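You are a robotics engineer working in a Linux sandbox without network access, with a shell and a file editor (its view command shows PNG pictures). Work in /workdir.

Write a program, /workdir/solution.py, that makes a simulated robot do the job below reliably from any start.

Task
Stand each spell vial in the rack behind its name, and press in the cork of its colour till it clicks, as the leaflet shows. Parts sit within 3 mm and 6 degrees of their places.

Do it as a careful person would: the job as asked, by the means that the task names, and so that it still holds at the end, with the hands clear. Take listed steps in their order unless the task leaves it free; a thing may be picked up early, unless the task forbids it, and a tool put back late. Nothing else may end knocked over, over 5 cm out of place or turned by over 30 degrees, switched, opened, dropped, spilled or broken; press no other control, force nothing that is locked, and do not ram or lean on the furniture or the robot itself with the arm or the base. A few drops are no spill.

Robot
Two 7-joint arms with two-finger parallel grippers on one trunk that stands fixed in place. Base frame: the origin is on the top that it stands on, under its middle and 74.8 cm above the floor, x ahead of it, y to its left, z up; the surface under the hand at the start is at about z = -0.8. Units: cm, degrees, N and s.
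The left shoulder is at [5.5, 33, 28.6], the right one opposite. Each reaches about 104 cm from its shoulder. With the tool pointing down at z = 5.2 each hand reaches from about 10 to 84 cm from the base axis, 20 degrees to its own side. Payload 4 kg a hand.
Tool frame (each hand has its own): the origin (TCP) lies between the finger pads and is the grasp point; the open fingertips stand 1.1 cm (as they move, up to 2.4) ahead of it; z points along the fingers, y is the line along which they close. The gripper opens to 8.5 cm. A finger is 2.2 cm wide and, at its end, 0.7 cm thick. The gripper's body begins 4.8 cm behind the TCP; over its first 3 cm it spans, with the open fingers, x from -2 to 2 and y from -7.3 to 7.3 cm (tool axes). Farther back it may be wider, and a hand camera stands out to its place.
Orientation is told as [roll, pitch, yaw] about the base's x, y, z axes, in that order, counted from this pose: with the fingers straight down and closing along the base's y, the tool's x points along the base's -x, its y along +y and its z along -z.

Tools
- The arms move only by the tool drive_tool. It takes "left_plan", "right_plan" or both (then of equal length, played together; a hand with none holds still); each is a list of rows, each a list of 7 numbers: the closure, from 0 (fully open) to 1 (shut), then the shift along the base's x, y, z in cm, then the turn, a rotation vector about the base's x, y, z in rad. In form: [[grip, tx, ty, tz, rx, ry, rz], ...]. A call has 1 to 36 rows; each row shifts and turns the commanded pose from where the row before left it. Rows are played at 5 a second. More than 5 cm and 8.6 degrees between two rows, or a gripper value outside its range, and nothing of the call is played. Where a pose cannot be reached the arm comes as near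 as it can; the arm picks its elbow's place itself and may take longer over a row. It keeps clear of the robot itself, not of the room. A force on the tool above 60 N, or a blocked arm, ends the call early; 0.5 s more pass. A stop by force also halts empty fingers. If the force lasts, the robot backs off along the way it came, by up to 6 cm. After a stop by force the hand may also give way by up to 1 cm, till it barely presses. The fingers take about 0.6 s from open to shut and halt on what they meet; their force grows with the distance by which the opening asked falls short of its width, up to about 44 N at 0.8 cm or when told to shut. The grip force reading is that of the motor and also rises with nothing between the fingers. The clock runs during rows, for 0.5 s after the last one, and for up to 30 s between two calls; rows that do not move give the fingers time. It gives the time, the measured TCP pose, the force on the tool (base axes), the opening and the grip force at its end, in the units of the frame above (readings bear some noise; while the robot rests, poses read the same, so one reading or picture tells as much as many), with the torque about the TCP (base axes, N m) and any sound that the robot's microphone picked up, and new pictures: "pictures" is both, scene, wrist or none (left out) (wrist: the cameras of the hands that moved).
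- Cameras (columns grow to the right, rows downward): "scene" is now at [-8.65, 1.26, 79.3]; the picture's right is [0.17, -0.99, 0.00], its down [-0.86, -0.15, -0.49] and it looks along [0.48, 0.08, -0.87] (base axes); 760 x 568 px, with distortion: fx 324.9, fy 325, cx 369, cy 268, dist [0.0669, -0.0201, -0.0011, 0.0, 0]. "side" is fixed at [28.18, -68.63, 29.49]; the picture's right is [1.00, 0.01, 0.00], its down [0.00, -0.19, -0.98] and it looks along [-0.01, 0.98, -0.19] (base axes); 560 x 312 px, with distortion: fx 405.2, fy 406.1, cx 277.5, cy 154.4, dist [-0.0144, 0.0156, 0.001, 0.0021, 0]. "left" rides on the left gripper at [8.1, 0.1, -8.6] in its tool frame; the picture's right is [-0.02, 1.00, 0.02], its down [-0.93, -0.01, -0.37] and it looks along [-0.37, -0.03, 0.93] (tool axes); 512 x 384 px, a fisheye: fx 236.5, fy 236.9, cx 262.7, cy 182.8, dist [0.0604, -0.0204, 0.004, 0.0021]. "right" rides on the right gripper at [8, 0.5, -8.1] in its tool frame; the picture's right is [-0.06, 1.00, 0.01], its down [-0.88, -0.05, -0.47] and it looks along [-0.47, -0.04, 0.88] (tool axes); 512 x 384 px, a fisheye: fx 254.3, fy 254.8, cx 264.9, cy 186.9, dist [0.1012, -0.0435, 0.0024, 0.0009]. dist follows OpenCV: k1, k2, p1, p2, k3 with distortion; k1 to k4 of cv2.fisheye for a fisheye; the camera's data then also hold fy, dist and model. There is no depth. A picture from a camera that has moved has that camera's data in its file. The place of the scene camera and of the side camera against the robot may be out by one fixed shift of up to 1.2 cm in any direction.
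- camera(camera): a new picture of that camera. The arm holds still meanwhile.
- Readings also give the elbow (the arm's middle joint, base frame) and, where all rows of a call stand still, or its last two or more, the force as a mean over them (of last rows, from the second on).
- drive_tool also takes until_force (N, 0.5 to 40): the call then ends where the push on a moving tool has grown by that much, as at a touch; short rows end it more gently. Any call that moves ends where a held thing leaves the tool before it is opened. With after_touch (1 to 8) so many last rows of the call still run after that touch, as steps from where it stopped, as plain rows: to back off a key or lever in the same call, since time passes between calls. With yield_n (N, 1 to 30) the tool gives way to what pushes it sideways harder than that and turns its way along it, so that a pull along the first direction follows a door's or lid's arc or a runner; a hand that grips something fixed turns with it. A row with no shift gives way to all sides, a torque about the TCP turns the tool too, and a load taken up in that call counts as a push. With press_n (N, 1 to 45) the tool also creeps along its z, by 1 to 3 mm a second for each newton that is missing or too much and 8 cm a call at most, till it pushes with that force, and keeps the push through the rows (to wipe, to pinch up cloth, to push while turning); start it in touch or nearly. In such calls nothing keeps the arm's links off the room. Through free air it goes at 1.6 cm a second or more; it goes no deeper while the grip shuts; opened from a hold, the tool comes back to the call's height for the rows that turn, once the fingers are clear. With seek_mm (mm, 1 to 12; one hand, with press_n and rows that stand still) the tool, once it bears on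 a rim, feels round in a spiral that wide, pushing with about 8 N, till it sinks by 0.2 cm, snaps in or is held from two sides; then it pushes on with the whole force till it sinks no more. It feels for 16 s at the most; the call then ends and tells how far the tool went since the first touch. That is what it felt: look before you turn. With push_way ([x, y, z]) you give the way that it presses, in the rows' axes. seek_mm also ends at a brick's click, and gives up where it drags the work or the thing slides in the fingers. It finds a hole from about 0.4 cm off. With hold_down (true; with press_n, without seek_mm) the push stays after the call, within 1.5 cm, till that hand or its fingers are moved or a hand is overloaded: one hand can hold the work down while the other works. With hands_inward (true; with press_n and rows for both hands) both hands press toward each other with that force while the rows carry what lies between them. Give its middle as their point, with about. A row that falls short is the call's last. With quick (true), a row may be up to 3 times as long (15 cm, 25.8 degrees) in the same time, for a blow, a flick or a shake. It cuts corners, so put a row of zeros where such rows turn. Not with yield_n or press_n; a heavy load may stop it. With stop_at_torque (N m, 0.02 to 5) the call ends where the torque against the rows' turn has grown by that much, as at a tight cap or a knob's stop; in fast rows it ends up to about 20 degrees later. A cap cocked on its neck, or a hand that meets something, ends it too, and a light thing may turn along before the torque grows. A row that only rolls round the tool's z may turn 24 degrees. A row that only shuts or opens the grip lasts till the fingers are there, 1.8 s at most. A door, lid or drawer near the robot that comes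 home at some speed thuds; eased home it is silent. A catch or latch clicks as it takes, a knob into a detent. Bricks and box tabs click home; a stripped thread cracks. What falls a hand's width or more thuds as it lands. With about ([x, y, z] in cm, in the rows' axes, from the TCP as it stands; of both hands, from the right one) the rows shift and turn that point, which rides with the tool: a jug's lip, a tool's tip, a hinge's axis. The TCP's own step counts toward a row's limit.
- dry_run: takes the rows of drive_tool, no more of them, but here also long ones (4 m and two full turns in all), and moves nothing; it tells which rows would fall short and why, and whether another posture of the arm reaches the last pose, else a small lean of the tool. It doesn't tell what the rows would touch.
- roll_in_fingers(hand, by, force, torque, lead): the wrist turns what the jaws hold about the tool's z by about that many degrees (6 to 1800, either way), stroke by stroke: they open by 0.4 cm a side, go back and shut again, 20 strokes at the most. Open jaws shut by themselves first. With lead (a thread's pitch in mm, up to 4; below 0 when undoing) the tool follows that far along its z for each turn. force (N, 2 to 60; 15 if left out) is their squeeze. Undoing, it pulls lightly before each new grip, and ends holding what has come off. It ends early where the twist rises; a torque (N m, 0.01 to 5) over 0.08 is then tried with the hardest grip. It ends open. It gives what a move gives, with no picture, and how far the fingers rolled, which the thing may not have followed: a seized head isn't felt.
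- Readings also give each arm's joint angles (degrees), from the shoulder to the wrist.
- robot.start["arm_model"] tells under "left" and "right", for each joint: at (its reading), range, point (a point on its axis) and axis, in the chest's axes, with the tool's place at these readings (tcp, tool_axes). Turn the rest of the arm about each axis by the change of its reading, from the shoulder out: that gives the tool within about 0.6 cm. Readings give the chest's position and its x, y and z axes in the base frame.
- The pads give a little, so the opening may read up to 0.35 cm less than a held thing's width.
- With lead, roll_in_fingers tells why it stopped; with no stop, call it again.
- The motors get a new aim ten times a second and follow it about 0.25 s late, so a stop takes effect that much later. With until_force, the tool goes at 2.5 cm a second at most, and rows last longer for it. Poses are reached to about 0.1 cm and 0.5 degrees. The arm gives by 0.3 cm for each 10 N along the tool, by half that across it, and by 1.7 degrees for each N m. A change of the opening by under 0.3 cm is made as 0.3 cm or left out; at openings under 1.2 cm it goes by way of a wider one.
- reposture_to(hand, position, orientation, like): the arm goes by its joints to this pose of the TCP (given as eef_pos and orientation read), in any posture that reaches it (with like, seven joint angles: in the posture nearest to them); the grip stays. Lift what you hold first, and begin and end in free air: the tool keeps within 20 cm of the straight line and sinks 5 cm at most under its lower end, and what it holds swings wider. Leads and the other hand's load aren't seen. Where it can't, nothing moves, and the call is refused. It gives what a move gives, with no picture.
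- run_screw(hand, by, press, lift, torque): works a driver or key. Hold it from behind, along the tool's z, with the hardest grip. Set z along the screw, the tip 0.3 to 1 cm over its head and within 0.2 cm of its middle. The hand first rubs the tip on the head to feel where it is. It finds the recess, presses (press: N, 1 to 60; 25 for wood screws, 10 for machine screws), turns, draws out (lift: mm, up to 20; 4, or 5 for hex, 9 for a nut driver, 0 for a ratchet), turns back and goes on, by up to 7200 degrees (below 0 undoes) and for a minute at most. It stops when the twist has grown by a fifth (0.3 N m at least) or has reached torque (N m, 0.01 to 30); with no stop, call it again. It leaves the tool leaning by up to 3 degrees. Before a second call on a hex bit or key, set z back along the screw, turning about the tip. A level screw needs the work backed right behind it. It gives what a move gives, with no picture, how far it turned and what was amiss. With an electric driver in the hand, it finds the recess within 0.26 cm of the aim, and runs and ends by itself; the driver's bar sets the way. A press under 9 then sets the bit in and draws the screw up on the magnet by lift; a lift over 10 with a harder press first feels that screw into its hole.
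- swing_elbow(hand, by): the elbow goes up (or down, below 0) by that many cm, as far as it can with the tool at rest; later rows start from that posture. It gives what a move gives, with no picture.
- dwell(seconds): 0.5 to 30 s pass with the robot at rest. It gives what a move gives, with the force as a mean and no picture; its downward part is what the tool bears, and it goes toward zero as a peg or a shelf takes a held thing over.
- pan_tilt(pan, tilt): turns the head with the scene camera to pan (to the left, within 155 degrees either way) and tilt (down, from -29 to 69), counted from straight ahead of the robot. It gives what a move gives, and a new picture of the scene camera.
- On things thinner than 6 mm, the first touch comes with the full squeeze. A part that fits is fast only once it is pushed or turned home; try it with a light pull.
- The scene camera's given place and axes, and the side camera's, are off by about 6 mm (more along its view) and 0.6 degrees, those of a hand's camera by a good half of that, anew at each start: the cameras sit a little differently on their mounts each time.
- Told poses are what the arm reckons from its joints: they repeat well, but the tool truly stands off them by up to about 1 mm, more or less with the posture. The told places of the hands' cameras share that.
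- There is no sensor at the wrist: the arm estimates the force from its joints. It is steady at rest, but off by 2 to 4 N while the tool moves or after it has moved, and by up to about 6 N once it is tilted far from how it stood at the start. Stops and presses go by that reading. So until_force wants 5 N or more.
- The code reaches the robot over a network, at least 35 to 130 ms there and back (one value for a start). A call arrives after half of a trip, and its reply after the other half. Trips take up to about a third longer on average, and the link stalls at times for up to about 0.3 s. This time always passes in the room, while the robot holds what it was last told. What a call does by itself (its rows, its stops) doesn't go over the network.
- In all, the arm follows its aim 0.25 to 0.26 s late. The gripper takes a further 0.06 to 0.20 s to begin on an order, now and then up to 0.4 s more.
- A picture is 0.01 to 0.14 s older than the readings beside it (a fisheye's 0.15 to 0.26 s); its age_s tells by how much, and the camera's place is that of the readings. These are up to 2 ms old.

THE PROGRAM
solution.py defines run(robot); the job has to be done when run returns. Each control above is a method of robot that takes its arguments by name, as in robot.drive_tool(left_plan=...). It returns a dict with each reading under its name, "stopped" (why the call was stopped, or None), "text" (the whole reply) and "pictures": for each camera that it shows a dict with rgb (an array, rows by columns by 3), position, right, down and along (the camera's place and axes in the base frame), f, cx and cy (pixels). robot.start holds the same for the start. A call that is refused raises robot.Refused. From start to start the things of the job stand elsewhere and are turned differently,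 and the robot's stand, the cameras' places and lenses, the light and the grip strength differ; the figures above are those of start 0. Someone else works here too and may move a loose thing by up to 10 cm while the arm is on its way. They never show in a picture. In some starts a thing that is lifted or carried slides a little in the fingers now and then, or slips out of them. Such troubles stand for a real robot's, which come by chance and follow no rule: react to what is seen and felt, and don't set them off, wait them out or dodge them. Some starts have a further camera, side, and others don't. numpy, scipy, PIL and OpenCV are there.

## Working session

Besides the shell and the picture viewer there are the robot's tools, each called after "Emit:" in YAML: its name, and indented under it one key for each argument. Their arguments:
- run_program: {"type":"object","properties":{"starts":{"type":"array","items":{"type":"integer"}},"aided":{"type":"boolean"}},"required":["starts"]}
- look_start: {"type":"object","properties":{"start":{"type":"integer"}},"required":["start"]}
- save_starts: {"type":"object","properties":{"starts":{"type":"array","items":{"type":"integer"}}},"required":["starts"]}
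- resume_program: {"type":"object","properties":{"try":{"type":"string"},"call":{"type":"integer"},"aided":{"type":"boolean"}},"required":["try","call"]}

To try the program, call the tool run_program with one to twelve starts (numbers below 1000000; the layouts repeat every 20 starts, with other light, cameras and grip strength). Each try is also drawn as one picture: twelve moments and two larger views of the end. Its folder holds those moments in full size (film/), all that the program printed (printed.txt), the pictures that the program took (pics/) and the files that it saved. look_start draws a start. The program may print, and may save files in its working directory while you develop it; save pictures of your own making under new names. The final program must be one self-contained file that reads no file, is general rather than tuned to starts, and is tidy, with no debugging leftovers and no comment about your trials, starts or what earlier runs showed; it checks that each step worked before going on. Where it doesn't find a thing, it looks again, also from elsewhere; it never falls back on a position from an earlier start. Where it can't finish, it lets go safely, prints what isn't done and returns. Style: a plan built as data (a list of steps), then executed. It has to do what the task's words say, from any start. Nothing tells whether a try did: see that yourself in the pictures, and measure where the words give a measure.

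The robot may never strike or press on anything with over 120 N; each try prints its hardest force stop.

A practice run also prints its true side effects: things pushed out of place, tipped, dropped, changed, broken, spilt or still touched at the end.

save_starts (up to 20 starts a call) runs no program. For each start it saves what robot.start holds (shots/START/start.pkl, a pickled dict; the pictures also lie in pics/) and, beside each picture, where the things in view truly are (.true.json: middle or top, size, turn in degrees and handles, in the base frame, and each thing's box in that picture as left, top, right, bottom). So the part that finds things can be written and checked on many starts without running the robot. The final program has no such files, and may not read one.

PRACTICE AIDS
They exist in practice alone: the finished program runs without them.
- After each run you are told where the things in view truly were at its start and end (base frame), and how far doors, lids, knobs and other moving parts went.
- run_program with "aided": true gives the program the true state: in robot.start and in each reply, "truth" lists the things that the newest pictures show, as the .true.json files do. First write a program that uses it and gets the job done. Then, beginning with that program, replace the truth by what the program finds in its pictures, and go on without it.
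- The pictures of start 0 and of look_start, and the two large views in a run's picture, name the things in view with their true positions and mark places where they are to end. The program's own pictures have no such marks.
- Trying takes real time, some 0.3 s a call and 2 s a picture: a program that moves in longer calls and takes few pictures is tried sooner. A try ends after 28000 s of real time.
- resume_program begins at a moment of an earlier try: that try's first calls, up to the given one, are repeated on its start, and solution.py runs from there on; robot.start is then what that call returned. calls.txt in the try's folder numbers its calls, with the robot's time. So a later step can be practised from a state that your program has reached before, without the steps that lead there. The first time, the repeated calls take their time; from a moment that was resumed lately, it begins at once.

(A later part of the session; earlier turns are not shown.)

```bash
cd /workdir && ls -la . src dev runs | head -100 && wc -l src/*.py && cat src/10_head.py src/20_camera.py
```

```text
.:
total 64
drwxr-xr-x  9 agent agent  4096 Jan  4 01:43 .
drwxr-xr-x 22 root  root   4096 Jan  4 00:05 ..
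drwxr-xr-x  2 agent agent  4096 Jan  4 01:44 dev
drwxr-xr-x  3 agent agent  4096 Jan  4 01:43 old
drwxr-xr-x  2 agent agent  4096 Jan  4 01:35 pics
drwxr-xr-x 18 agent agent  4096 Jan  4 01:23 runs
drwxr-xr-x 42 agent agent  4096 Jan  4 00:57 shots
-rw-r--r--  1 agent agent 26969 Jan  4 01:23 solution.py
drwxr-xr-x  2 agent agent  4096 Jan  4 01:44 src
drwxr-xr-x  3 agent agent  4096 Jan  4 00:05 start0

dev:
total 616
drwxr-xr-x 2 agent agent   4096 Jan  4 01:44 .
drwxr-xr-x 9 agent agent   4096 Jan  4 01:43 ..
-rw-r--r-- 1 agent agent  11071 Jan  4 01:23 aided.py
-rw-r--r-- 1 agent agent   1774 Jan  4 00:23 base.py
-rw-r--r-- 1 agent agent    754 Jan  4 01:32 c1.py
-rw-r--r-- 1 agent agent    765 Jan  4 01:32 c2.py
-rw-r--r-- 1 agent agent   1937 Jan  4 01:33 c3.py
-rw-r--r-- 1 agent agent   2803 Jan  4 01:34 c4.py
-rw-r--r-- 1 agent agent   1236 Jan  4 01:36 c5.py
-rw-r--r-- 1 agent agent   1309 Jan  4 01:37 c6.py
-rw-r--r-- 1 agent agent    338 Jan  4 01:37 c7.py
-rw-r--r-- 1 agent agent   1313 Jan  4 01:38 c8.py
-rw-r--r-- 1 agent agent    502 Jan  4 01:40 c9.py
-rw-r--r-- 1 agent agent   3525 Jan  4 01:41 cal.pkl
-rw-r--r-- 1 agent agent   1811 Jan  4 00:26 cam.py
-rw-r--r-- 1 agent agent 519382 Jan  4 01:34 cols.pkl
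-rw-r--r-- 1 agent agent   2501 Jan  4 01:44 d1.py
-rw-r--r-- 1 agent agent    706 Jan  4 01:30 data.py
-rw-r--r-- 1 agent agent   1886 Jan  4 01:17 exp_press.py
-rw-r--r-- 1 agent agent   1914 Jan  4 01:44 lib.py
-rw-r--r-- 1 agent agent    618 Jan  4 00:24 mont.py
-rw-r--r-- 1 agent agent    597 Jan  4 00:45 t1.py
-rw-r--r-- 1 agent agent   2545 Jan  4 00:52 t2.py
-rw-r--r-- 1 agent agent   1401 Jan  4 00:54 t3.py
-rw-r--r-- 1 agent agent    768 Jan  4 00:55 t4.py
-rw-r--r-- 1 agent agent    763 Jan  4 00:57 t5.py

runs:
total 72
drwxr-xr-x 18 agent agent 4096 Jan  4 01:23 .
drwxr-xr-x  9 agent agent 4096 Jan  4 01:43 ..
drwxr-xr-x  4 agent agent 4096 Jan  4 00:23 002_start0
drwxr-xr-x  4 agent agent 4096 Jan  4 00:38 003_start0
drwxr-xr-x  4 agent agent 4096 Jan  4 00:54 004_start0
drwxr-xr-x  4 agent agent 4096 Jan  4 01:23 006_start0
drwxr-xr-x  4 agent agent 4096 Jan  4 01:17 006_start5
drwxr-xr-x  4 agent agent 4096 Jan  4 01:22 007_start0
drwxr-xr-x  4 agent agent 4096 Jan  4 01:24 008_start1
drwxr-xr-x  4 agent agent 4096 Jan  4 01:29 008_start11
drwxr-xr-x  4 agent agent 4096 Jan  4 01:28 008_start12
drwxr-xr-x  4 agent agent 4096 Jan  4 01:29 008_start2
drwxr-xr-x  4 agent agent 4096 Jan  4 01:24 008_start3
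drwxr-xr-x  4 agent agent 4096 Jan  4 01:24 008_start4
drwxr-xr-x  4 agent agent 4096 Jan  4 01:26 008_start5
drwxr-xr-x  4 agent agent 4096 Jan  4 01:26 008_start6
drwxr-xr-x  4 agent agent 4096 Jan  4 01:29 008_start7
drwxr-xr-x  4 agent agent 4096 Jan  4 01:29 008_start9

src:
total 84
drwxr-xr-x 2 agent agent  4096 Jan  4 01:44 .
drwxr-xr-x 9 agent agent  4096 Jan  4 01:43 ..
-rw-r--r-- 1 agent agent  5484 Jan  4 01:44 10_head.py
-rw-r--r-- 1 agent agent 10528 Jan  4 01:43 20_camera.py
-rw-r--r-- 1 agent agent  8471 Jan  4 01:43 30_parts.py
-rw-r--r-- 1 agent agent 13871 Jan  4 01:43 40_motion.py
-rw-r--r-- 1 agent agent 11568 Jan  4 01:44 50_bench.py
-rw-r--r-- 1 agent agent 15541 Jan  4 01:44 60_job.py
  171 src/10_head.py
  227 src/20_camera.py
  158 src/30_parts.py
  290 src/40_motion.py
  222 src/50_bench.py
  336 src/60_job.py
 1404 total
"""Stand six spell vials in their rack and press in their corks. Units: cm, degrees, N."""
import copy
import functools
import itertools
from collections import namedtuple
from contextlib import suppress
from dataclasses import dataclass, field, replace

import cv2
import numpy as np
from scipy.optimize import least_squares, linear_sum_assignment
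from scipy.spatial import KDTree
from scipy.spatial.transform import Rotation

# ---------------------------------------------------------------- the kit

COLOUR_OF = {"salt": "black", "ash": "white", "sage": "green",
             "rose": "red", "lavender": "purple", "marigold": "yellow"}
NAMES = list(COLOUR_OF)

Item = namedtuple("Item", "name kind")
VIALS, CORKS = ([Item(name, kind) for name in NAMES] for kind in ("vial", "cork"))

# Heights count from a part's foot. Its core is the middle of its coloured band or cap.
HEIGHT = {"vial": 7.5, "cork": 2.4}
CORE = {"vial": 5.2, "cork": 1.75}
RADIUS = {"vial": 1.25, "cork": 1.3}
SINK = {"vial": 2.6, "cork": 1.1}

# The rack's frame lies in the middle of its top: u along the holes, v from the names to the holes.
RACK_HALF, RACK_HEIGHT = (16.0, 4.25), 3.6
HOLE_U, HOLE_V, HOLE_RADIUS = np.arange(-12.5, 13, 5), 1.6, 1.3
LABEL_HALF, NAME_V, PATCH_V = 2.2, (-3.7, -2.1), (-2.0, -0.9)
LEAFLET_HALF, LEAFLET_SLOPE, LEAFLET_LEAN, LEAFLET_DEPTH = 21.0, 29.7, 28.0, 19.0


class Trouble(Exception):
    """A step did not go as planned."""


def title(item):
    return f"the {item.name if item.kind == 'vial' else COLOUR_OF[item.name]} {item.kind}"


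# ---------------------------------------------------------------- geometry

UP, LEVEL = np.eye(3)[2], np.eye(3)[:2]


def wrap(angle):
    return (angle + 180.0) % 360.0 - 180.0


def heading(yaw):
    return np.array([np.cos(np.radians(yaw)), np.sin(np.radians(yaw)), 0.0])


def bearing(vector):
    return float(np.degrees(np.arctan2(vector[1], vector[0])))


def unit(vectors):
    return vectors / (np.linalg.norm(vectors, axis=-1, keepdims=True) + 1e-12)


def angle_between(a, b):
    return float(np.degrees(np.arccos(np.clip(unit(a) @ unit(b), -1, 1))))


def apart(a, b):
    """Distance as seen from above."""
    return np.linalg.norm(a[..., :2] - b[..., :2], axis=-1)


def spread(reach, step):
    """Even steps from about -reach to reach."""
    return step * np.arange(-round(reach / step), round(reach / step) + 1)


def spheres_at(centres, radius):
    """Rows of x, y, z and radius."""
    centres = np.reshape(centres, (-1, 3))
    return np.c_[centres, np.full(len(centres), radius)]


def by_cost(options):
    """Options (cost, ...) that are possible, the cheapest first."""
    return sorted((option for option in options if option[0] < np.inf), key=lambda option: option[0])


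@dataclass
class Frame:
    """A level frame: u points along its yaw, v to the left of that."""
    origin: np.ndarray
    yaw: float

    def at(self, u, v, w=0.0):
        u, v, w = (np.asarray(a, float)[..., None] for a in (u, v, w))
        return self.origin + u * heading(self.yaw) + v * heading(self.yaw + 90) + w * UP

    def local(self, points):
        offset = points - self.origin
        return offset @ heading(self.yaw), offset @ heading(self.yaw + 90)


@dataclass
class Part:
    """Where a vial or a cork is: its core, and its axis from foot to top."""
    kind: str
    core: np.ndarray
    axis: np.ndarray = field(default_factory=UP.copy)

    def at(self, height):
        return self.core + (np.asarray(height, float)[..., None] - CORE[self.kind]) * self.axis

    @property
    def lean(self):
        """0 if it stands, 90 if it lies, 180 if it is upside down."""
        return 90 * round(angle_between(self.axis, UP) / 90)

    def spheres(self):
        heights = np.linspace(0.6, HEIGHT[self.kind] - 0.6, 7 if self.kind == "vial" else 2)
        return spheres_at(self.at(heights), RADIUS[self.kind] + 0.1)


def rest_height(kind, lean):
    """How high a part's core is above what it rests on."""
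    return {0: CORE[kind], 90: RADIUS[kind], 180: HEIGHT[kind] - CORE[kind]}[lean]


@dataclass
class Pose:
    """A pose of the TCP: tilted about the line along which the fingers close, then turned."""
    pos: np.ndarray
    yaw: float
    tilt: float = 0.0
    roll: float = 0.0

    @property
    def turn(self):
        return Rotation.from_euler("xyz", [self.roll, self.tilt, self.yaw], degrees=True)

    @property
    def axes(self):
        """The tool's x, y and z as columns."""
        angles = np.radians([self.roll, self.tilt, self.yaw])
        (cr, cp, cy), (sr, sp, sy) = np.cos(angles), np.sin(angles)
        return np.array([[-cy * cp, cy * sp * sr - sy * cr, -cy * sp * cr - sy * sr],
                         [-sy * cp, sy * sp * sr + cy * cr, cy * sr - sy * sp * cr],
                         [sp, cp * sr, -cp * cr]])

    def shifted(self, shift):
        return replace(self, pos=self.pos + shift)

    def raised(self, height):
        return self.shifted(height * UP)

    def backed(self, distance):
        return self.shifted(-distance * self.axes[:, 2])

    def to_base(self, part):
        return Part(part.kind, self.pos + self.axes @ part.core, self.axes @ part.axis)

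    def to_tool(self, part):
        return Part(part.kind, (part.core - self.pos) @ self.axes, part.axis @ self.axes)

    def bringing(self, load, place):
        """The same turn of the hand, with the core of its load at a place."""
        return self.shifted(place - self.to_base(load).core)


# ---------------------------------------------------------------- pictures


@dataclass
class Camera:
    """How a camera differs from its data: shift and turn on its mount, and gains against its cast."""
    mount: np.ndarray = field(default_factory=lambda: np.zeros(6))
    gains: np.ndarray = field(default_factory=lambda: np.ones(3, np.float32))


class View:
    """A picture, and where points of the room show in it."""

    def __init__(self, picture, camera):
        self.camera, self.raw = camera, np.array(picture["rgb"], np.float32)
        self.grey = cv2.GaussianBlur(self.raw.mean(2), (0, 0), 0.6)
        self.told_place = np.array(picture["position"], float)
        self.told_turn = Rotation.from_matrix(
            np.transpose([picture["right"], picture["down"], picture["along"]]))
        self.focal = np.array([picture["f"], picture["fy"]])
        self.centre = np.array([picture["cx"], picture["cy"]])
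        self.dist, self.fisheye = np.array(picture["dist"]), picture["model"] == "fisheye"
        lit = cv2.convexHull(cv2.findNonZero(np.uint8(cv2.blur(self.grey, (5, 5)) > 30)))
        self.clear = cv2.erode(cv2.fillConvexPoly(0 * self.grey, lit, 1), np.ones((9, 9)))
        self.remount()

    def remount(self):
        shift, turn = np.split(self.camera.mount, 2)
        self.place = self.told_place + self.told_turn.apply(shift)
        self.axes = (self.told_turn * Rotation.from_rotvec(turn, degrees=True)).as_matrix()

    def project(self, points):
        x, y, z = np.moveaxis((points - self.place) @ self.axes, -1, 0)
        k = self.dist
        if self.fisheye:
            radius = np.hypot(x, y) + 1e-9
            angle = np.minimum(np.arctan2(radius, z), 1.45)
            gain = angle * np.polyval([*k[::-1], 1], angle ** 2) / radius
            return np.stack([x * gain, y * gain], -1) * self.focal + self.centre
        z = np.maximum(z, 0.6 * np.hypot(x, y))
        x, y = x / z, y / z
        square = x * x + y * y
        gain = np.polyval([k[4], k[1], k[0], 1], square) + 2 * (k[2] * y + k[3] * x)
        bent = np.stack([x * gain + k[3] * square, y * gain + k[2] * square], -1)
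        return bent * self.focal + self.centre

    def scale(self, points):
        """Pixels for each cm."""
        return self.focal[0] / np.linalg.norm(points - self.place, axis=-1)

    def hide(self, corners):
        """Mark what lies behind a convex body as not shown."""
        cv2.fillConvexPoly(self.clear, cv2.convexHull(np.int32(self.project(corners))), 0)

    def without(self, spheres):
        """The same view, less the parts where bodies made of spheres show."""
        view, centres = copy.copy(self), spheres[:, :3]
        view.clear = self.clear.copy()
        for pixel, radius in zip(self.project(centres), 1.1 * spheres[:, 3] * self.scale(centres)):
            cv2.circle(view.clear, tuple(map(int, pixel)), int(radius) + 1, 0, -1)
        return view

    def shows(self, points):
        return read(self.clear, self.project(points))

    def colours(self, points):
        return read(self.raw, self.project(points)) * self.camera.gains

    def oddness(self):
        """How much each pixel stands out from its wider surroundings."""
        ground = np.float32(cv2.medianBlur(np.uint8(self.raw), 81))
        return cv2.GaussianBlur(contrast(self.raw, ground), (0, 0), 2.5)


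def read(image, pixels):
    """An image's values at any array of pixel places; zero outside it."""
    flat = pixels.reshape(-1, 2).astype(np.float32)
    sheet = np.pad(flat, ((0, 1024 - len(flat) % 1024), (0, 0))).reshape(-1, 1024, 2)
    values = cv2.remap(image, sheet, None, cv2.INTER_LINEAR).reshape(-1, *image.shape[2:])
    return values[:len(flat)].reshape(pixels.shape[:-1] + image.shape[2:])


def tone(colours):
    return np.log(colours + 20)


def contrast(a, b):
    """How clearly two colours differ, from 0 to 1."""
    square = ((tone(a) - tone(b)) ** 2).sum(-1)
    return square / (square + 0.3 ** 2)


def find_edges(view, points, tangents, reach):
    """Look within a reach of model edges for steps from dark (right) to bright (left).

    Gives which were found, and for these the pixel places and the normals.
    """
    pixels = view.project(points)
    normals = unit(view.project(points + 0.01 * tangents) - pixels)[:, ::-1] * [1, -1]
    span = np.maximum(reach * view.scale(points), 2.0)
    offsets = np.linspace(-1, 1, 41)[:, None] * (span[:, None] * normals)[:, None]
    places = pixels[:, None] + offsets
    bright, dark = (read(view.grey, places + side * normals[:, None]) for side in (1, -1))
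    steps = bright - dark
    best, rows = steps.argmax(1), np.arange(len(points))
    strong = steps[rows, best] > 6 + 0.1 * dark[rows, best]
    found = strong & (best > 0) & (best < 40) & (read(view.clear, places).min(1) > 0.99)
    close = np.linalg.norm(offsets - offsets[rows, best, None], axis=2) < 1.5
    weights = np.maximum(steps - 0.7 * steps[rows, best, None], 0) * close + 1e-9
    peaks = (places * weights[..., None]).sum(1) / weights.sum(1)[:, None]
    return found, peaks[found], normals[found]


# ---------------------------------------------------------------- the rack and the leaflet


def rack_edges():
    """The edges on the rack's top as rows of u, v and the way along them, the brighter side left."""
    edges = []
    for u in HOLE_U:
        for cos, sin, _ in map(heading, range(0, 360, 20)):
            edges.append((u + HOLE_RADIUS * cos, HOLE_V + HOLE_RADIUS * sin, sin, -cos))
        for along in u + np.linspace(-1.7, 1.7, 5):
            edges += [(along, NAME_V[0], 1, 0), (along, PATCH_V[1], -1, 0)]
        for v in np.linspace(NAME_V[0] + 0.3, NAME_V[1] - 0.25, 4):
            edges += [(u + LABEL_HALF, v, 0, 1), (u - LABEL_HALF, v, 0, -1)]
    return np.array(edges)


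def rack_sketch(u, v):
    """How bright the rack and the table round it are, seen from above."""
    off = np.abs(u[..., None] - HOLE_U).min(-1)
    sketch = np.where((np.abs(u) < RACK_HALF[0]) & (np.abs(v) < RACK_HALF[1]), 0.3, 0.55)
    sketch[np.hypot(off, v - HOLE_V) < HOLE_RADIUS] = 0.1
    sketch[(off < LABEL_HALF) & (NAME_V[0] < v) & (v < PATCH_V[1])] = 0.5
    sketch[(off < LABEL_HALF) & (NAME_V[0] < v) & (v < NAME_V[1])] = 0.85
    return cv2.GaussianBlur(np.float32(sketch), (0, 0), 0.7)


def spot_rack(view, near, reach, turns, cell=0.25):
    """The best match (score, frame) of the rack's sketch within a reach of a frame."""
    def grid(margin):
        return np.meshgrid(spread(17 + margin, cell), spread(4 + margin, cell))

    def crisp(image):
        """Brings out what repeats from hole to hole."""
        return image - 0.7 * cv2.blur(image, (round(5 / cell), 1))

    sketch, area, best = crisp(rack_sketch(*grid(0))), grid(reach), (0.0, near)
    grey = (view.grey - np.median(view.grey)) * view.clear
    for turn in turns:
        frame = Frame(near.origin, near.yaw + turn)
        from_above = crisp(read(grey, view.project(frame.at(*area))))
        from_above[:, ::2] += 3     # keeps the correlation defined where the picture is blank
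        scores = cv2.matchTemplate(from_above, sketch, cv2.TM_CCOEFF_NORMED)
        _, score, _, corner = cv2.minMaxLoc(scores)
        if score > best[0]:
            best = score, Frame(frame.at(*(cell * np.array(corner) - reach)), frame.yaw)
    return best


def fit_rack(views, rack, reaches, cameras=()):
    """Fit the rack's edges; with cameras, also its height and how they sit on their mounts.

    Gives the rack's frame and, for each view, the count of edges that agree.
    """
    def unpack(values):
        for camera, mount in zip(cameras, values[5:].reshape(-1, 6)):
            camera.mount = mount.copy()
        for view in views:
            view.remount()
        return Frame(rack.origin + values[:3] * [1, 1, bool(cameras)], rack.yaw + values[3])

    def misses(values):
        points, bleed = unpack(values).at(*edges[:2]), values[4]
        return [((view.project(points[found]) - pixels) * normals).sum(1) - bleed
                for view, (found, pixels, normals) in zip(views, seen)]

    edges, values = rack_edges().T, np.concatenate([np.zeros(5)] + [c.mount for c in cameras])
    for reach in reaches:
        frame = unpack(values)
        seen = [find_edges(view, frame.at(*edges[:2]), frame.at(*edges[2:]) - frame.origin, reach)
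                for view in views]
        values = least_squares(lambda guess: np.concatenate(misses(guess) + [0.3 * guess]), values,
                               loss="cauchy", f_scale=2.5 * reach, max_nfev=30).x
    return unpack(values), [int((np.abs(miss) < 0.8).sum()) for miss in misses(values)]


def rack_spheres(rack):
    top = rack.at(*np.meshgrid(np.linspace(-15.5, 15.5, 32), np.linspace(-3.75, 3.75, 7)), -0.55)
    sides = rack.at(*np.meshgrid(np.linspace(-14.5, 14.5, 20), [-2.7, 0, 2.7]), -2.2)
    return np.vstack([spheres_at(top, 0.7), spheres_at(sides, 1.6)])


def leaflet_points(leaflet, across, along):
    """Points on the leaflet's face, whose frame lies in the middle of its lower edge."""
    lean = np.radians(LEAFLET_LEAN)
    return leaflet.at(across, along * np.sin(lean), along * np.cos(lean))


def leaflet_spheres(leaflet):
    grid = np.meshgrid(np.linspace(-LEAFLET_HALF, LEAFLET_HALF, 22), np.linspace(0, LEAFLET_SLOPE, 15))
    return spheres_at(leaflet_points(leaflet, *grid), 1.2)


def spot_leaflet(views, near, reach, turns, cell):
    """The best match (score, frame) of the leaflet's white border within a reach of a frame."""
    def border(inset):
        across, along = np.linspace(-19, 19, 14), np.linspace(2, LEAFLET_SLOPE - 2, 10)
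        return np.transpose([*itertools.product(across, (inset, LEAFLET_SLOPE - inset)),
                             *itertools.product((inset - LEAFLET_HALF, LEAFLET_HALF - inset), along)])

    origins = near.at(*np.meshgrid(spread(reach, cell), spread(reach, cell))).reshape(-1, 1, 3)
    best = 0.0, near
    for turn in turns:
        frames, scores = Frame(origins, near.yaw + turn), 0
        inside, outside = (leaflet_points(frames, *border(inset)) for inset in (0.5, -0.6))
        for view in views:
            step = view.colours(inside).min(-1) - view.colours(outside).min(-1)
            votes = np.tanh(step / 50) * view.shows(inside) * view.shows(outside)
            scores = scores + votes.mean(1) / len(views)
        if scores.max() > best[0]:
            best = scores.max(), Frame(origins[scores.argmax(), 0], frames.yaw)
    return best
```

```bash
cd /workdir && cat src/30_parts.py
```

```text
# ---------------------------------------------------------------- vials and corks in pictures

# Each surface's colour in shade, in plain light and in strong light, with the rack as grey.
SHADES = {
    "black": [(20, 17, 14), (52, 46, 41), (105, 98, 94)],
    "white": [(120, 110, 94), (200, 190, 172), (252, 252, 252)],
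    "green": [(22, 48, 20), (48, 112, 52), (112, 210, 119)],
    "red": [(80, 20, 18), (175, 42, 42), (245, 94, 105)],
    "purple": [(48, 24, 48), (105, 50, 120), (184, 105, 231)],
    "yellow": [(105, 76, 14), (215, 180, 40), (255, 250, 160)],
    "salt": [(38, 35, 34), (66, 60, 55), (100, 94, 88)],
    "ash": [(86, 76, 66), (140, 134, 120), (217, 214, 206)],
    "sage": [(56, 60, 36), (90, 94, 66), (135, 145, 105)],
    "rose": [(88, 52, 46), (140, 70, 74), (205, 82, 92)],
    "lavender": [(68, 57, 64), (102, 88, 112), (165, 145, 190)],
    "marigold": [(105, 70, 40), (180, 125, 55), (255, 200, 90)],
    "ring": [(45, 42, 38), (85, 76, 66), (135, 118, 98)],
    "paper": [(120, 100, 74), (190, 168, 130), (252, 248, 225)],
    "plug": [(90, 58, 34), (180, 125, 75), (245, 205, 150)],
}
FAIR_SCORE = {"vial": 0.5, "cork": 0.72}    # what a part in plain sight scores before scaling


@functools.cache
def likeness_table(surface):
    """How much each colour (in steps of 4) looks like a surface, from 0 to 1."""
    dark, plain, bright = SHADES[surface]
    levels = np.arange(2, 256, 4, dtype=np.float32)
    tones, least = tone(np.stack(np.meshgrid(levels, levels, levels, indexing="ij"), -1)), np.inf
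    for shade in tone(np.r_[np.linspace(dark, plain, 5), np.linspace(plain, bright, 5)[1:]]):
        off, leeway = tones - shade, 0.045 + 0.2 * shade.std()
        least = np.minimum(least, off.var(-1) / leeway ** 2 + off.mean(-1) ** 2 / 0.25 ** 2)
    return np.exp(-least / 2)


def likeness(colours, surface, name):
    table = likeness_table({"colour": COLOUR_OF[name], "powder": name}.get(surface, surface))
    return table[tuple(np.moveaxis(np.minimum(colours, 255).astype(np.uint8) // 4, -1, 0))]


@functools.cache
def outline(kind):
    """A part's edges as seen from any side, grouped by the surface that they bound.

    Each row holds height, radius, the place round the axis (0 faces the eye, 1 is the flank,
    2 the back), the way into the surface (up, outward), the surface's depth, and how much the
    edge counts: always, when seen from above, and when seen from the side.
    """
    def arc(height, radius, places, way, depth, counts):
        return [(height, radius, place, *way, depth, *counts) for place in places]

    def flanks(heights, radius, counts):
        return [row for h in heights for row in arc(h, radius, (-1, 1), (0, -1), 0.5, counts)]

    front, back, side = np.linspace(-0.7, 0.7, 5), np.linspace(1.1, 2.9, 9), (-0.6, 0, 2.5)
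    if kind == "vial":
        edges = {"ring": arc(5.57, 1.24, back, (-1, -1), 0.1, (0, 3, 0)),
                 "powder": arc(5.55, 0.93, np.linspace(0, 3.5, 8), (0, -1), 0.5, (-0.5, 2, 0))
                 + flanks((0.8, 1.5, 2.1), 0.92, (-0.8, 0, 2)),
                 "colour": arc(5.55, 1.24, front, (-1, 0), 0.35, side)
                 + arc(4.8, 1.24, front[::2], (1, 0), 0.35, side) + flanks([5.2], 1.24, side),
                 "paper": arc(2.9, 1.24, front, (1, 0), 0.4, side) + flanks((3.2, 4.4), 1.24, side)}
    else:
        edges = {"colour": arc(2.15, 1.25, back, (-1, -1), 0.5, (-0.3, 4, 0))
                 + arc(2.3, 1.1, front, (-1, 0), 0.5, (1.3, -4, 0))
                 + arc(1.1, 1.27, back - 2, (1, -1), 0.5, (1, 5, 0))
                 + arc(1.1, 1.27, back, (1, -1), 0.2, (-1.5, -4, 0)) + flanks([1.7], 1.3, side),
                 "plug": arc(0, 0.8, back[::2], (1, -1), 0.5, (0, -5, 0))
                 + flanks((0.3, 0.7), 0.87, (-0.5, -1.5, 1.5))}
    return {surface: np.array(rows) for surface, rows in edges.items()}


def probes(eye, feet, axes, edges, step):
    """For each pose and edge: a point just inside, one just outside, and the edge's weight."""
    height, radius, place, up, outward, depth, always, above, aside = edges.T[..., None]
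    axes = axes[:, None]
    centres = feet[:, None] + height * axes
    sight = unit(eye - centres)
    steep = (sight * axes).sum(-1, keepdims=True)
    flat, toward = np.sqrt(1.000001 - steep ** 2), unit(sight - steep * axes)
    off_axis = flat * np.linalg.norm(eye - centres, axis=-1, keepdims=True)
    angle = place * np.pi / 2
    angle = angle - np.arcsin(np.minimum(radius / off_axis, 0.8)) * np.sin(angle)
    radial = np.cos(angle) * toward + np.sin(angle) * np.cross(axes, toward)
    points, inward = centres + radius * radial, unit(up * axes + outward * radial)
    stretch = step / np.sqrt(np.maximum(1 - (inward * sight).sum(-1, keepdims=True) ** 2, 0.06))
    return (points + np.minimum(stretch, depth) * inward, points - stretch * inward,
            np.clip(always + above * steep + aside * flat, 0, 1)[..., 0])


def pooled(verdicts):
    """The mean of several pictures' (scores, say); a score that is barely backed counts less."""
    return sum(score * say for score, say in verdicts) / np.hypot(sum(say for _, say in verdicts), 4.0)


def rate(views, kind, names, cores, axes, step=0.25):
    """How well pictures bear out poses of a part, for each name and pose: about 1 for a true one."""
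    verdicts = []
    for view in views:
        total, seen, whole = 0, 1e-6, 0
        probe_step = max(step, 1.3 / view.scale(cores).max())
        for surface, edges in outline(kind).items():
            inner, outer, weights = probes(view.place, cores - CORE[kind] * axes, axes, edges, probe_step)
            inside, shown = view.colours(inner), weights * view.shows(inner)
            votes = contrast(inside, view.colours(outer)) * [likeness(inside, surface, n) for n in names]
            total = total + np.sqrt(shown.sum(-1) * (shown * votes).sum(-1))
            seen, whole = seen + shown.sum(-1), whole + weights.sum(-1)
        verdicts.append(((total / seen) ** 2, view.scale(cores) * np.clip(2 * seen / whole - 1, 0, 1)))
    return pooled(verdicts) / FAIR_SCORE[kind]


def ratings(views, part):
    return dict(zip(NAMES, rate(views, part.kind, NAMES, part.core[None], part.axis[None])[:, 0]))


def belief(views, part, name):
    """A part's rating under a name, or 0 if another name fits clearly better."""
    scores = ratings(views, part)
    return scores[name] * (scores[name] > 0.8 * max(scores.values()))


def all_pairs(cores, axes):
    return np.repeat(cores, len(axes), 0), np.tile(axes, (len(cores), 1))


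def refine(views, part, name, reach, ways=LEVEL):
    """Shift a part along some ways to where it fits best; one that lies is also turned."""
    for step in (0.3, 0.1, 0.03):
        shifts = np.array(list(itertools.product(spread(reach, step), repeat=len(ways)))) @ ways
        turns = np.outer(spread(50 * step * (part.lean == 90), 25 * step), UP)
        axes = Rotation.from_rotvec(turns, degrees=True).apply(part.axis)
        cores, axes = all_pairs(part.core + shifts, axes)
        scores = rate(views, part.kind, [name], cores, axes, step)[0]
        weights = np.maximum(scores - 0.93 * scores.max(), 0) + 1e-9
        weights *= np.linalg.norm(cores - cores[scores.argmax()], axis=1) < 3.5 * step
        part, reach = Part(part.kind, weights @ cores / weights.sum(), unit(weights @ axes)), 1.4 * step
    return part


def sightings(views, kind, names, spots, lean):
    """Parts that may rest on some of the spots, with a given lean, as the pictures show them."""
    cores = spots + rest_height(kind, lean) * UP
    promise = []
    for view in views:
        colours = view.colours(cores)
        like = np.max([likeness(colours, s, n) for s in outline(kind) for n in names], axis=0)
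        promise.append((read(view.oddness, view.project(cores)) * (0.3 + like),
                        view.scale(cores) * view.shows(cores)))
    axes = [heading(yaw) for yaw in range(0, 360, 15)] if lean == 90 else [UP * np.cos(np.radians(lean))]
    cores, axes = all_pairs(cores[np.argsort(-pooled(promise))[:700 if lean == 90 else 3000]], axes)
    scores, found = rate(views, kind, names, cores, axes, 0.3), []
    while scores.max(initial=0) > 0.3 and len(found) < len(names) + 3:
        name, best = np.unravel_index(scores.argmax(), scores.shape)
        found.append(refine(views, Part(kind, cores[best], axes[best]), names[name], 0.3))
        scores[:, apart(cores, cores[best]) < 2] = 0
    return found
```

```bash
cd /workdir && cat src/40_motion.py
```

```text
# ---------------------------------------------------------------- the arms

FULL_GAP, PICK_GAP, RELEASE_GAP = 8.55, 4.6, 3.8
TOUCH_FORCE = 7

# Bends of shoulder, elbow and wrist.
READY_BENDS = (15.0, 85.0, 80.0)    # tool down, higher than the leaflet
TUCKED_BENDS = (0.0, 85.0, 108.0)   # drawn in toward the shoulder
PARKED_BENDS = (0.0, 12.0, 110.0)   # above all that the other arm sweeps
PARKED_INWARD = 40.0


def tip_length(gap):
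    """How far the fingertips stand ahead of the TCP at an opening."""
    return np.sqrt(5.7 ** 2 - (gap / 2 - 0.6) ** 2) - 3.3


def hand_boxes(gap):
    """The hand's outline as rounded boxes (middle, half size, rounding) in the tool frame."""
    tip, pad = tip_length(gap), gap / 2
    finger = [(-1.1, 1.1, pad, pad + 0.9, tip - 1.2, tip, 0),
              (-1.1, 1.1, pad, pad + 1.5, tip - 3.8, tip - 1.2, 0),
              (-1.8, 1.8, pad, pad + 3.3, tip - 5.4, tip - 3.5, 0),
              (-2.0, 2.0, 0, min(pad + 4.3, 7.3), -5.0, tip - 5.4, 0),
              (-2.0, 2.0, 0, max(pad + 3.1, 6.8), -9.0, -5.0, 0)]
    boxes = np.array(finger + [(a, b, -d, -c, e, f, r) for a, b, c, d, e, f, r in finger] + [
        (0, 0, 0, 0, -22, -11, 3.9), (0, 0, 0, 0, -32, -25, 5.2),
        (-5.8, -3, -1.9, 1.9, -11.7, -7.3, 0), (3.5, 10.5, -2.2, 2.2, -12.2, -7.2, 0),
        (3.5, 8.2, -4.7, 4.7, -16, -13.3, 0)])
    low, high = boxes[:, 0:6:2], boxes[:, 1:6:2]
    return (low + high) / 2, (high - low) / 2, boxes[:, 6]


@dataclass
class Room:
    """What a hand must keep off: spheres (x, y, z, radius) and the table's top."""
    spheres: np.ndarray
    table: float

    def clearance(self, pose, gap, load=None):
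        """The least distance from the hand, and from a part that it holds, up to 4 cm."""
        middle, half, rounding = hand_boxes(gap)
        axes = pose.axes
        lowest = pose.pos[2] + middle @ axes[2] - half @ np.abs(axes[2]) - rounding - self.table
        least = min(4.0, 4 * lowest[[0, 1, 5, 6]].min(), np.delete(lowest, [0, 1, 5, 6]).min())
        local, radius = (self.spheres[:, :3] - pose.pos) @ axes, self.spheres[:, 3]
        near = (np.hypot(local[:, 0], local[:, 1]) - radius < 15) & (local[:, 2] - radius < 12)
        if near.any():
            local, radius = local[near, None], radius[near, None]
            outside = np.maximum(np.abs(local - middle) - half, 0)
            least = min(least, (np.linalg.norm(outside, axis=2) - rounding - radius).min())
            if load is not None:
                held = load.spheres()
                reach = np.linalg.norm(local - held[:, :3], axis=2) - held[:, 3] - radius
                least = min(least, reach.min())
        return least


def blend(a, b, share, turn_share=None):
    turn_share = share if turn_share is None else turn_share
    return Pose(a.pos + share * (b.pos - a.pos), a.yaw + turn_share * (b.yaw - a.yaw),
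                a.tilt + turn_share * (b.tilt - a.tilt), a.roll + turn_share * (b.roll - a.roll))


def closure(gap):
    return float(np.clip(1 - gap / FULL_GAP, 0, 1))


def row_between(a, b, gap):
    return [closure(gap), *map(float, b.pos - a.pos),
            *map(float, (b.turn * a.turn.inv()).as_rotvec())]


def rows_along(path, gap, stride, swing=8.0):
    """Rows of drive_tool that lead through the poses of a path."""
    rows = []
    for a, b in zip(path, path[1:]):
        b = replace(b, yaw=a.yaw + wrap(b.yaw - a.yaw))
        turn = np.degrees((b.turn * a.turn.inv()).magnitude())
        count = int(max(np.linalg.norm(b.pos - a.pos) / stride, turn / swing)) + 1
        steps = [blend(a, b, k / count) for k in range(count + 1)]
        rows += [row_between(p, q, gap) for p, q in zip(steps, steps[1:])]
    return rows


class Link:
    """The robot, its newest readings and the count of clicks that it has heard."""

    def __init__(self, robot):
        self.robot, self.readings, self.clicks = robot, dict(robot.start), 0

    def call(self, control, **arguments):
        try:
            reply = getattr(self.robot, control)(**arguments)
        except self.robot.Refused as refusal:
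            raise Trouble(f"{control} was refused: {refusal}") from None
        self.readings.update(reply)
        self.clicks += any(line.startswith("heard") and ("snap" in line or "click" in line)
                           for line in reply["text"].splitlines())
        return reply


class Arm:
    """One arm: what it reaches with its elbow up, and how it gets there."""

    def __init__(self, link, hand):
        self.link, self.hand, self.camera = link, hand, Camera()
        self.side = 1 if hand == "left" else -1
        self.model = link.readings["arm_model"][hand]
        self.chest = np.array(link.readings["chest position"])
        points = np.vstack([self.model["point"], self.model["tcp"]]) + self.chest
        self.shoulder = np.append(points[0, :2], points[1, 2])
        self.upper, self.fore, self.wrist = np.linalg.norm(np.diff(points[1::2], axis=0), axis=1)
        self.gap = FULL_GAP         # the opening asked for
        self.load = None            # the part in the fingers, in the tool frame
        self.parked = False

    def reading(self, name):
        return self.link.readings[f"{self.hand}_{name}"]

    @property
    def pose(self):
        roll, tilt, yaw = self.reading("orientation")
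        return Pose(np.array(self.reading("eef_pos"), float), yaw, tilt, roll)

    def grips(self, kind):
        return abs(self.reading("finger_gap") - 2 * RADIUS[kind]) < 0.4

    # -- reach

    def wrist_offset(self, pose):
        return pose.backed(self.wrist).pos - self.shoulder

    def twist(self, pose):
        """The last joint's turn from its stop, 0 to 360 degrees."""
        return (pose.yaw - bearing(self.wrist_offset(pose))) % 360

    def reach_limits(self, height):
        """How near and how far out the wrist may be at a height above the shoulder."""
        def leg(length, rise):
            return np.sqrt(max(length ** 2 - rise ** 2, 0))

        return max(20, leg(28.2, height), leg(self.fore, self.upper - height) - 3), leg(72, height)

    def strain(self, *poses):
        """How awkward the worst of some poses is for the arm: 0 if easy, infinite if out of reach."""
        worst = 0.0
        for pose in poses:
            offset = self.wrist_offset(pose)
            span, out = np.linalg.norm(offset), np.hypot(offset[0], offset[1])
            near, far = self.reach_limits(offset[2])
            if not near < out < far:
                return np.inf
            rise = np.arctan2(offset[2], out) + np.arccos(
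                (self.upper ** 2 + span ** 2 - self.fore ** 2) / (2 * self.upper * span))
            elbow = self.upper * (np.cos(rise) * heading(bearing(offset)) + np.sin(rise) * UP)
            bend, slack = angle_between(offset - elbow, pose.axes[:, 2]), abs(wrap(self.twist(pose)))
            if bend > 110 or slack < 12:
                return np.inf
            worst = max(worst, max(33 - span, span - 68, 0) / 4 + max(22 - bend, bend - 100, 0) / 12
                        + max(35 - slack, 0) / 20)
        return worst

    def in_reach(self, pose):
        """The pose, moved in or out if it lies too far from the shoulder or too near it."""
        offset = self.wrist_offset(pose)
        (near, far), out = self.reach_limits(offset[2]), np.hypot(offset[0], offset[1])
        return pose.shifted((np.clip(out, near + 0.8, far - 0.8) - out) * heading(bearing(offset)))

    def route(self, start, goal, room, gap, load=None):
        """The lowest clear path, up, across and down, to a goal; None if there is none."""
        swept = wrap(bearing(self.wrist_offset(goal)) - bearing(self.wrist_offset(start)))
        goal = replace(goal, yaw=start.yaw + swept + self.twist(goal) - self.twist(start))
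        gap = gap if load is None else 2 * RADIUS[load.kind]
        ends = [room.clearance(pose, gap, load) for pose in (start, goal)]
        turn = max(abs(goal.yaw - start.yaw), abs(goal.tilt - start.tilt))

        def is_clear(pose):
            """Little room is accepted only near the ends of the path."""
            needed = [end - 0.5 + apart(pose.pos, near.pos) / 3 for end, near in zip(ends, (start, goal))]
            return self.strain(pose) < np.inf and room.clearance(pose, gap, load) >= min(2.2, *needed)

        for lift in (0, 1.5, 3, 5, 7, 10, 14, 19, 25):
            level = max(start.pos[2], goal.pos[2]) + lift
            a, b = (pose.raised(level - pose.pos[2]) for pose in (start, goal))
            if min(room.clearance(pose, gap, load) for pose in (a, b)) < min(0.3, *ends) - 0.1:
                break
            for corners in ([], [(0.5, 0), (0.5, 1)], [(0, 1)], [(1, 0)]):
                corners, path = np.array([(0, 0), *corners, (1, 1)], float), [self.in_reach(a)]
                for c, d in zip(corners, corners[1:]):
                    count = int(max((d - c) * (apart(a.pos, b.pos) / 3.4, turn / 7.4))) + 1
                    path += [self.in_reach(blend(a, b, *s)) for s in np.linspace(c, d, count + 1)[1:]]
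                if all(map(is_clear, path)):
                    return path + [goal]
        return None

    def can_follow(self, path):
        """Ask the robot whether the arm gets along a path."""
        path = [self.pose] + path
        keep = np.unique(np.linspace(0, len(path) - 1, 36).round().astype(int))
        rows = [row_between(path[i], path[j], self.gap) for i, j in zip(keep, keep[1:])]
        rows = rows[:np.searchsorted(np.cumsum([np.linalg.norm(row[4:]) for row in rows]), 12.0)]
        return "fall short" not in self.link.call("dry_run", **{f"{self.hand}_plan": rows})["text"]

    # -- moves

    def still(self, count):
        return [[closure(self.gap)] + [0.0] * 6 for _ in range(count)]

    def play(self, rows, pictures="none", **options):
        """Play rows till they end or are stopped."""
        while True:
            plan, rows = {f"{self.hand}_plan": rows[:36]}, rows[36:]
            reply = self.link.call("drive_tool", **plan, pictures="none" if rows else pictures, **options)
            if reply["stopped"] or not rows:
                return reply

    def drive(self, path, stride=3.6, rest=0, **options):
        return self.play(rows_along([self.pose] + path, self.gap, stride) + self.still(rest), **options)

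    def follow(self, path, **options):
        """Move through poses, and make sure that the hand arrived."""
        reply = self.drive(path, **options)
        if reply["stopped"]:
            raise Trouble(f"the {self.hand} arm was {reply['stopped']}")
        miss = self.pose.turn * path[-1].turn.inv()
        if np.linalg.norm(self.pose.pos - path[-1].pos) > 0.8 or np.degrees(miss.magnitude()) > 3:
            raise Trouble(f"the {self.hand} arm fell short of its goal")
        return reply

    def look_from(self, path, **options):
        """Follow a path and take a picture, once the hand is at rest at its end."""
        reply = self.follow(path, rest=3, pictures="wrist", **options)
        view, pose = View(reply["pictures"][self.hand], self.camera), self.pose
        corners = np.array(list(itertools.product((-1, 1), repeat=3)))
        middles, halves, _ = hand_boxes(self.reading("finger_gap"))
        for middle, half in zip(middles, halves):
            if middle[2] > -5:
                view.hide(pose.pos + (middle + corners * half) @ pose.axes.T)
        return view

    def way_to(self, goal, room):
        path = self.route(self.pose, goal, room, self.gap, self.load)
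        if path is None:
            raise Trouble(f"the {self.hand} arm has no clear way to its goal")
        return path

    def touch(self, path):
        """Go slowly along a path till something is touched; tells whether it was."""
        return bool(self.drive(path, stride=0.3, until_force=TOUCH_FORCE)["stopped"])

    def set_gap(self, gap):
        self.gap = gap
        self.play(self.still(2))

    def fold(self, azimuth, bends):
        """Go by the joints to an elbow-up posture in the upright plane of an azimuth."""
        joints = [float(-self.side * azimuth), bends[0], 0.0, bends[1], 0.0, bends[2], 130.0]
        place = np.array(self.model["tcp"])
        axes = Rotation.from_matrix(np.transpose(self.model["tool_axes"]) * [-1, 1, -1])
        for k in reversed(range(7)):
            point, axis = np.array(self.model["point"][k]), unit(np.array(self.model["axis"][k]))
            turn = Rotation.from_rotvec(axis * (joints[k] - self.model["at"][k]), degrees=True)
            place, axes = point + turn.apply(place - point), turn * axes
        reply = self.link.call("reposture_to", hand=self.hand, position=(place + self.chest).tolist(),
                               orientation=axes.as_euler("xyz", degrees=True).tolist(), like=joints)
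        if reply["stopped"]:
            raise Trouble(f"the {self.hand} arm was {reply['stopped']}")
        self.parked = bends == PARKED_BENDS

    def park(self):
        """Rise clear of the work and fold up."""
        if self.parked:
            return
        if self.pose.pos[2] < 28:
            offset = self.wrist_offset(self.pose)
            inward = min(58 - np.hypot(offset[0], offset[1]), 0) * heading(bearing(offset))
            self.drive([self.in_reach(self.pose.raised(30 - self.pose.pos[2]).shifted(inward))])
        for bends in (TUCKED_BENDS, PARKED_BENDS):
            self.fold(-self.side * PARKED_INWARD, bends)


def body_spheres(arms):
    """The columns of both arms and the head's mast, with the margin that the robot keeps."""
    columns = [(*arm.shoulder[:2], z, 5.8 if z < 20 else 7.5) for arm in arms for z in range(0, 60, 3)]
    foot = [(0, 0, 0, 6.5), (0, 0, 3, 6.3)] + [(x, y, 9, 1.9) for x in (0, 2, 4, 6) for y in (-1.3, 1.3)]
    mast = [(-0.25 * (z - 10), 0, z, 3.5) for z in range(10, 60, 3)]
    return np.array(columns + foot + mast, float)
```

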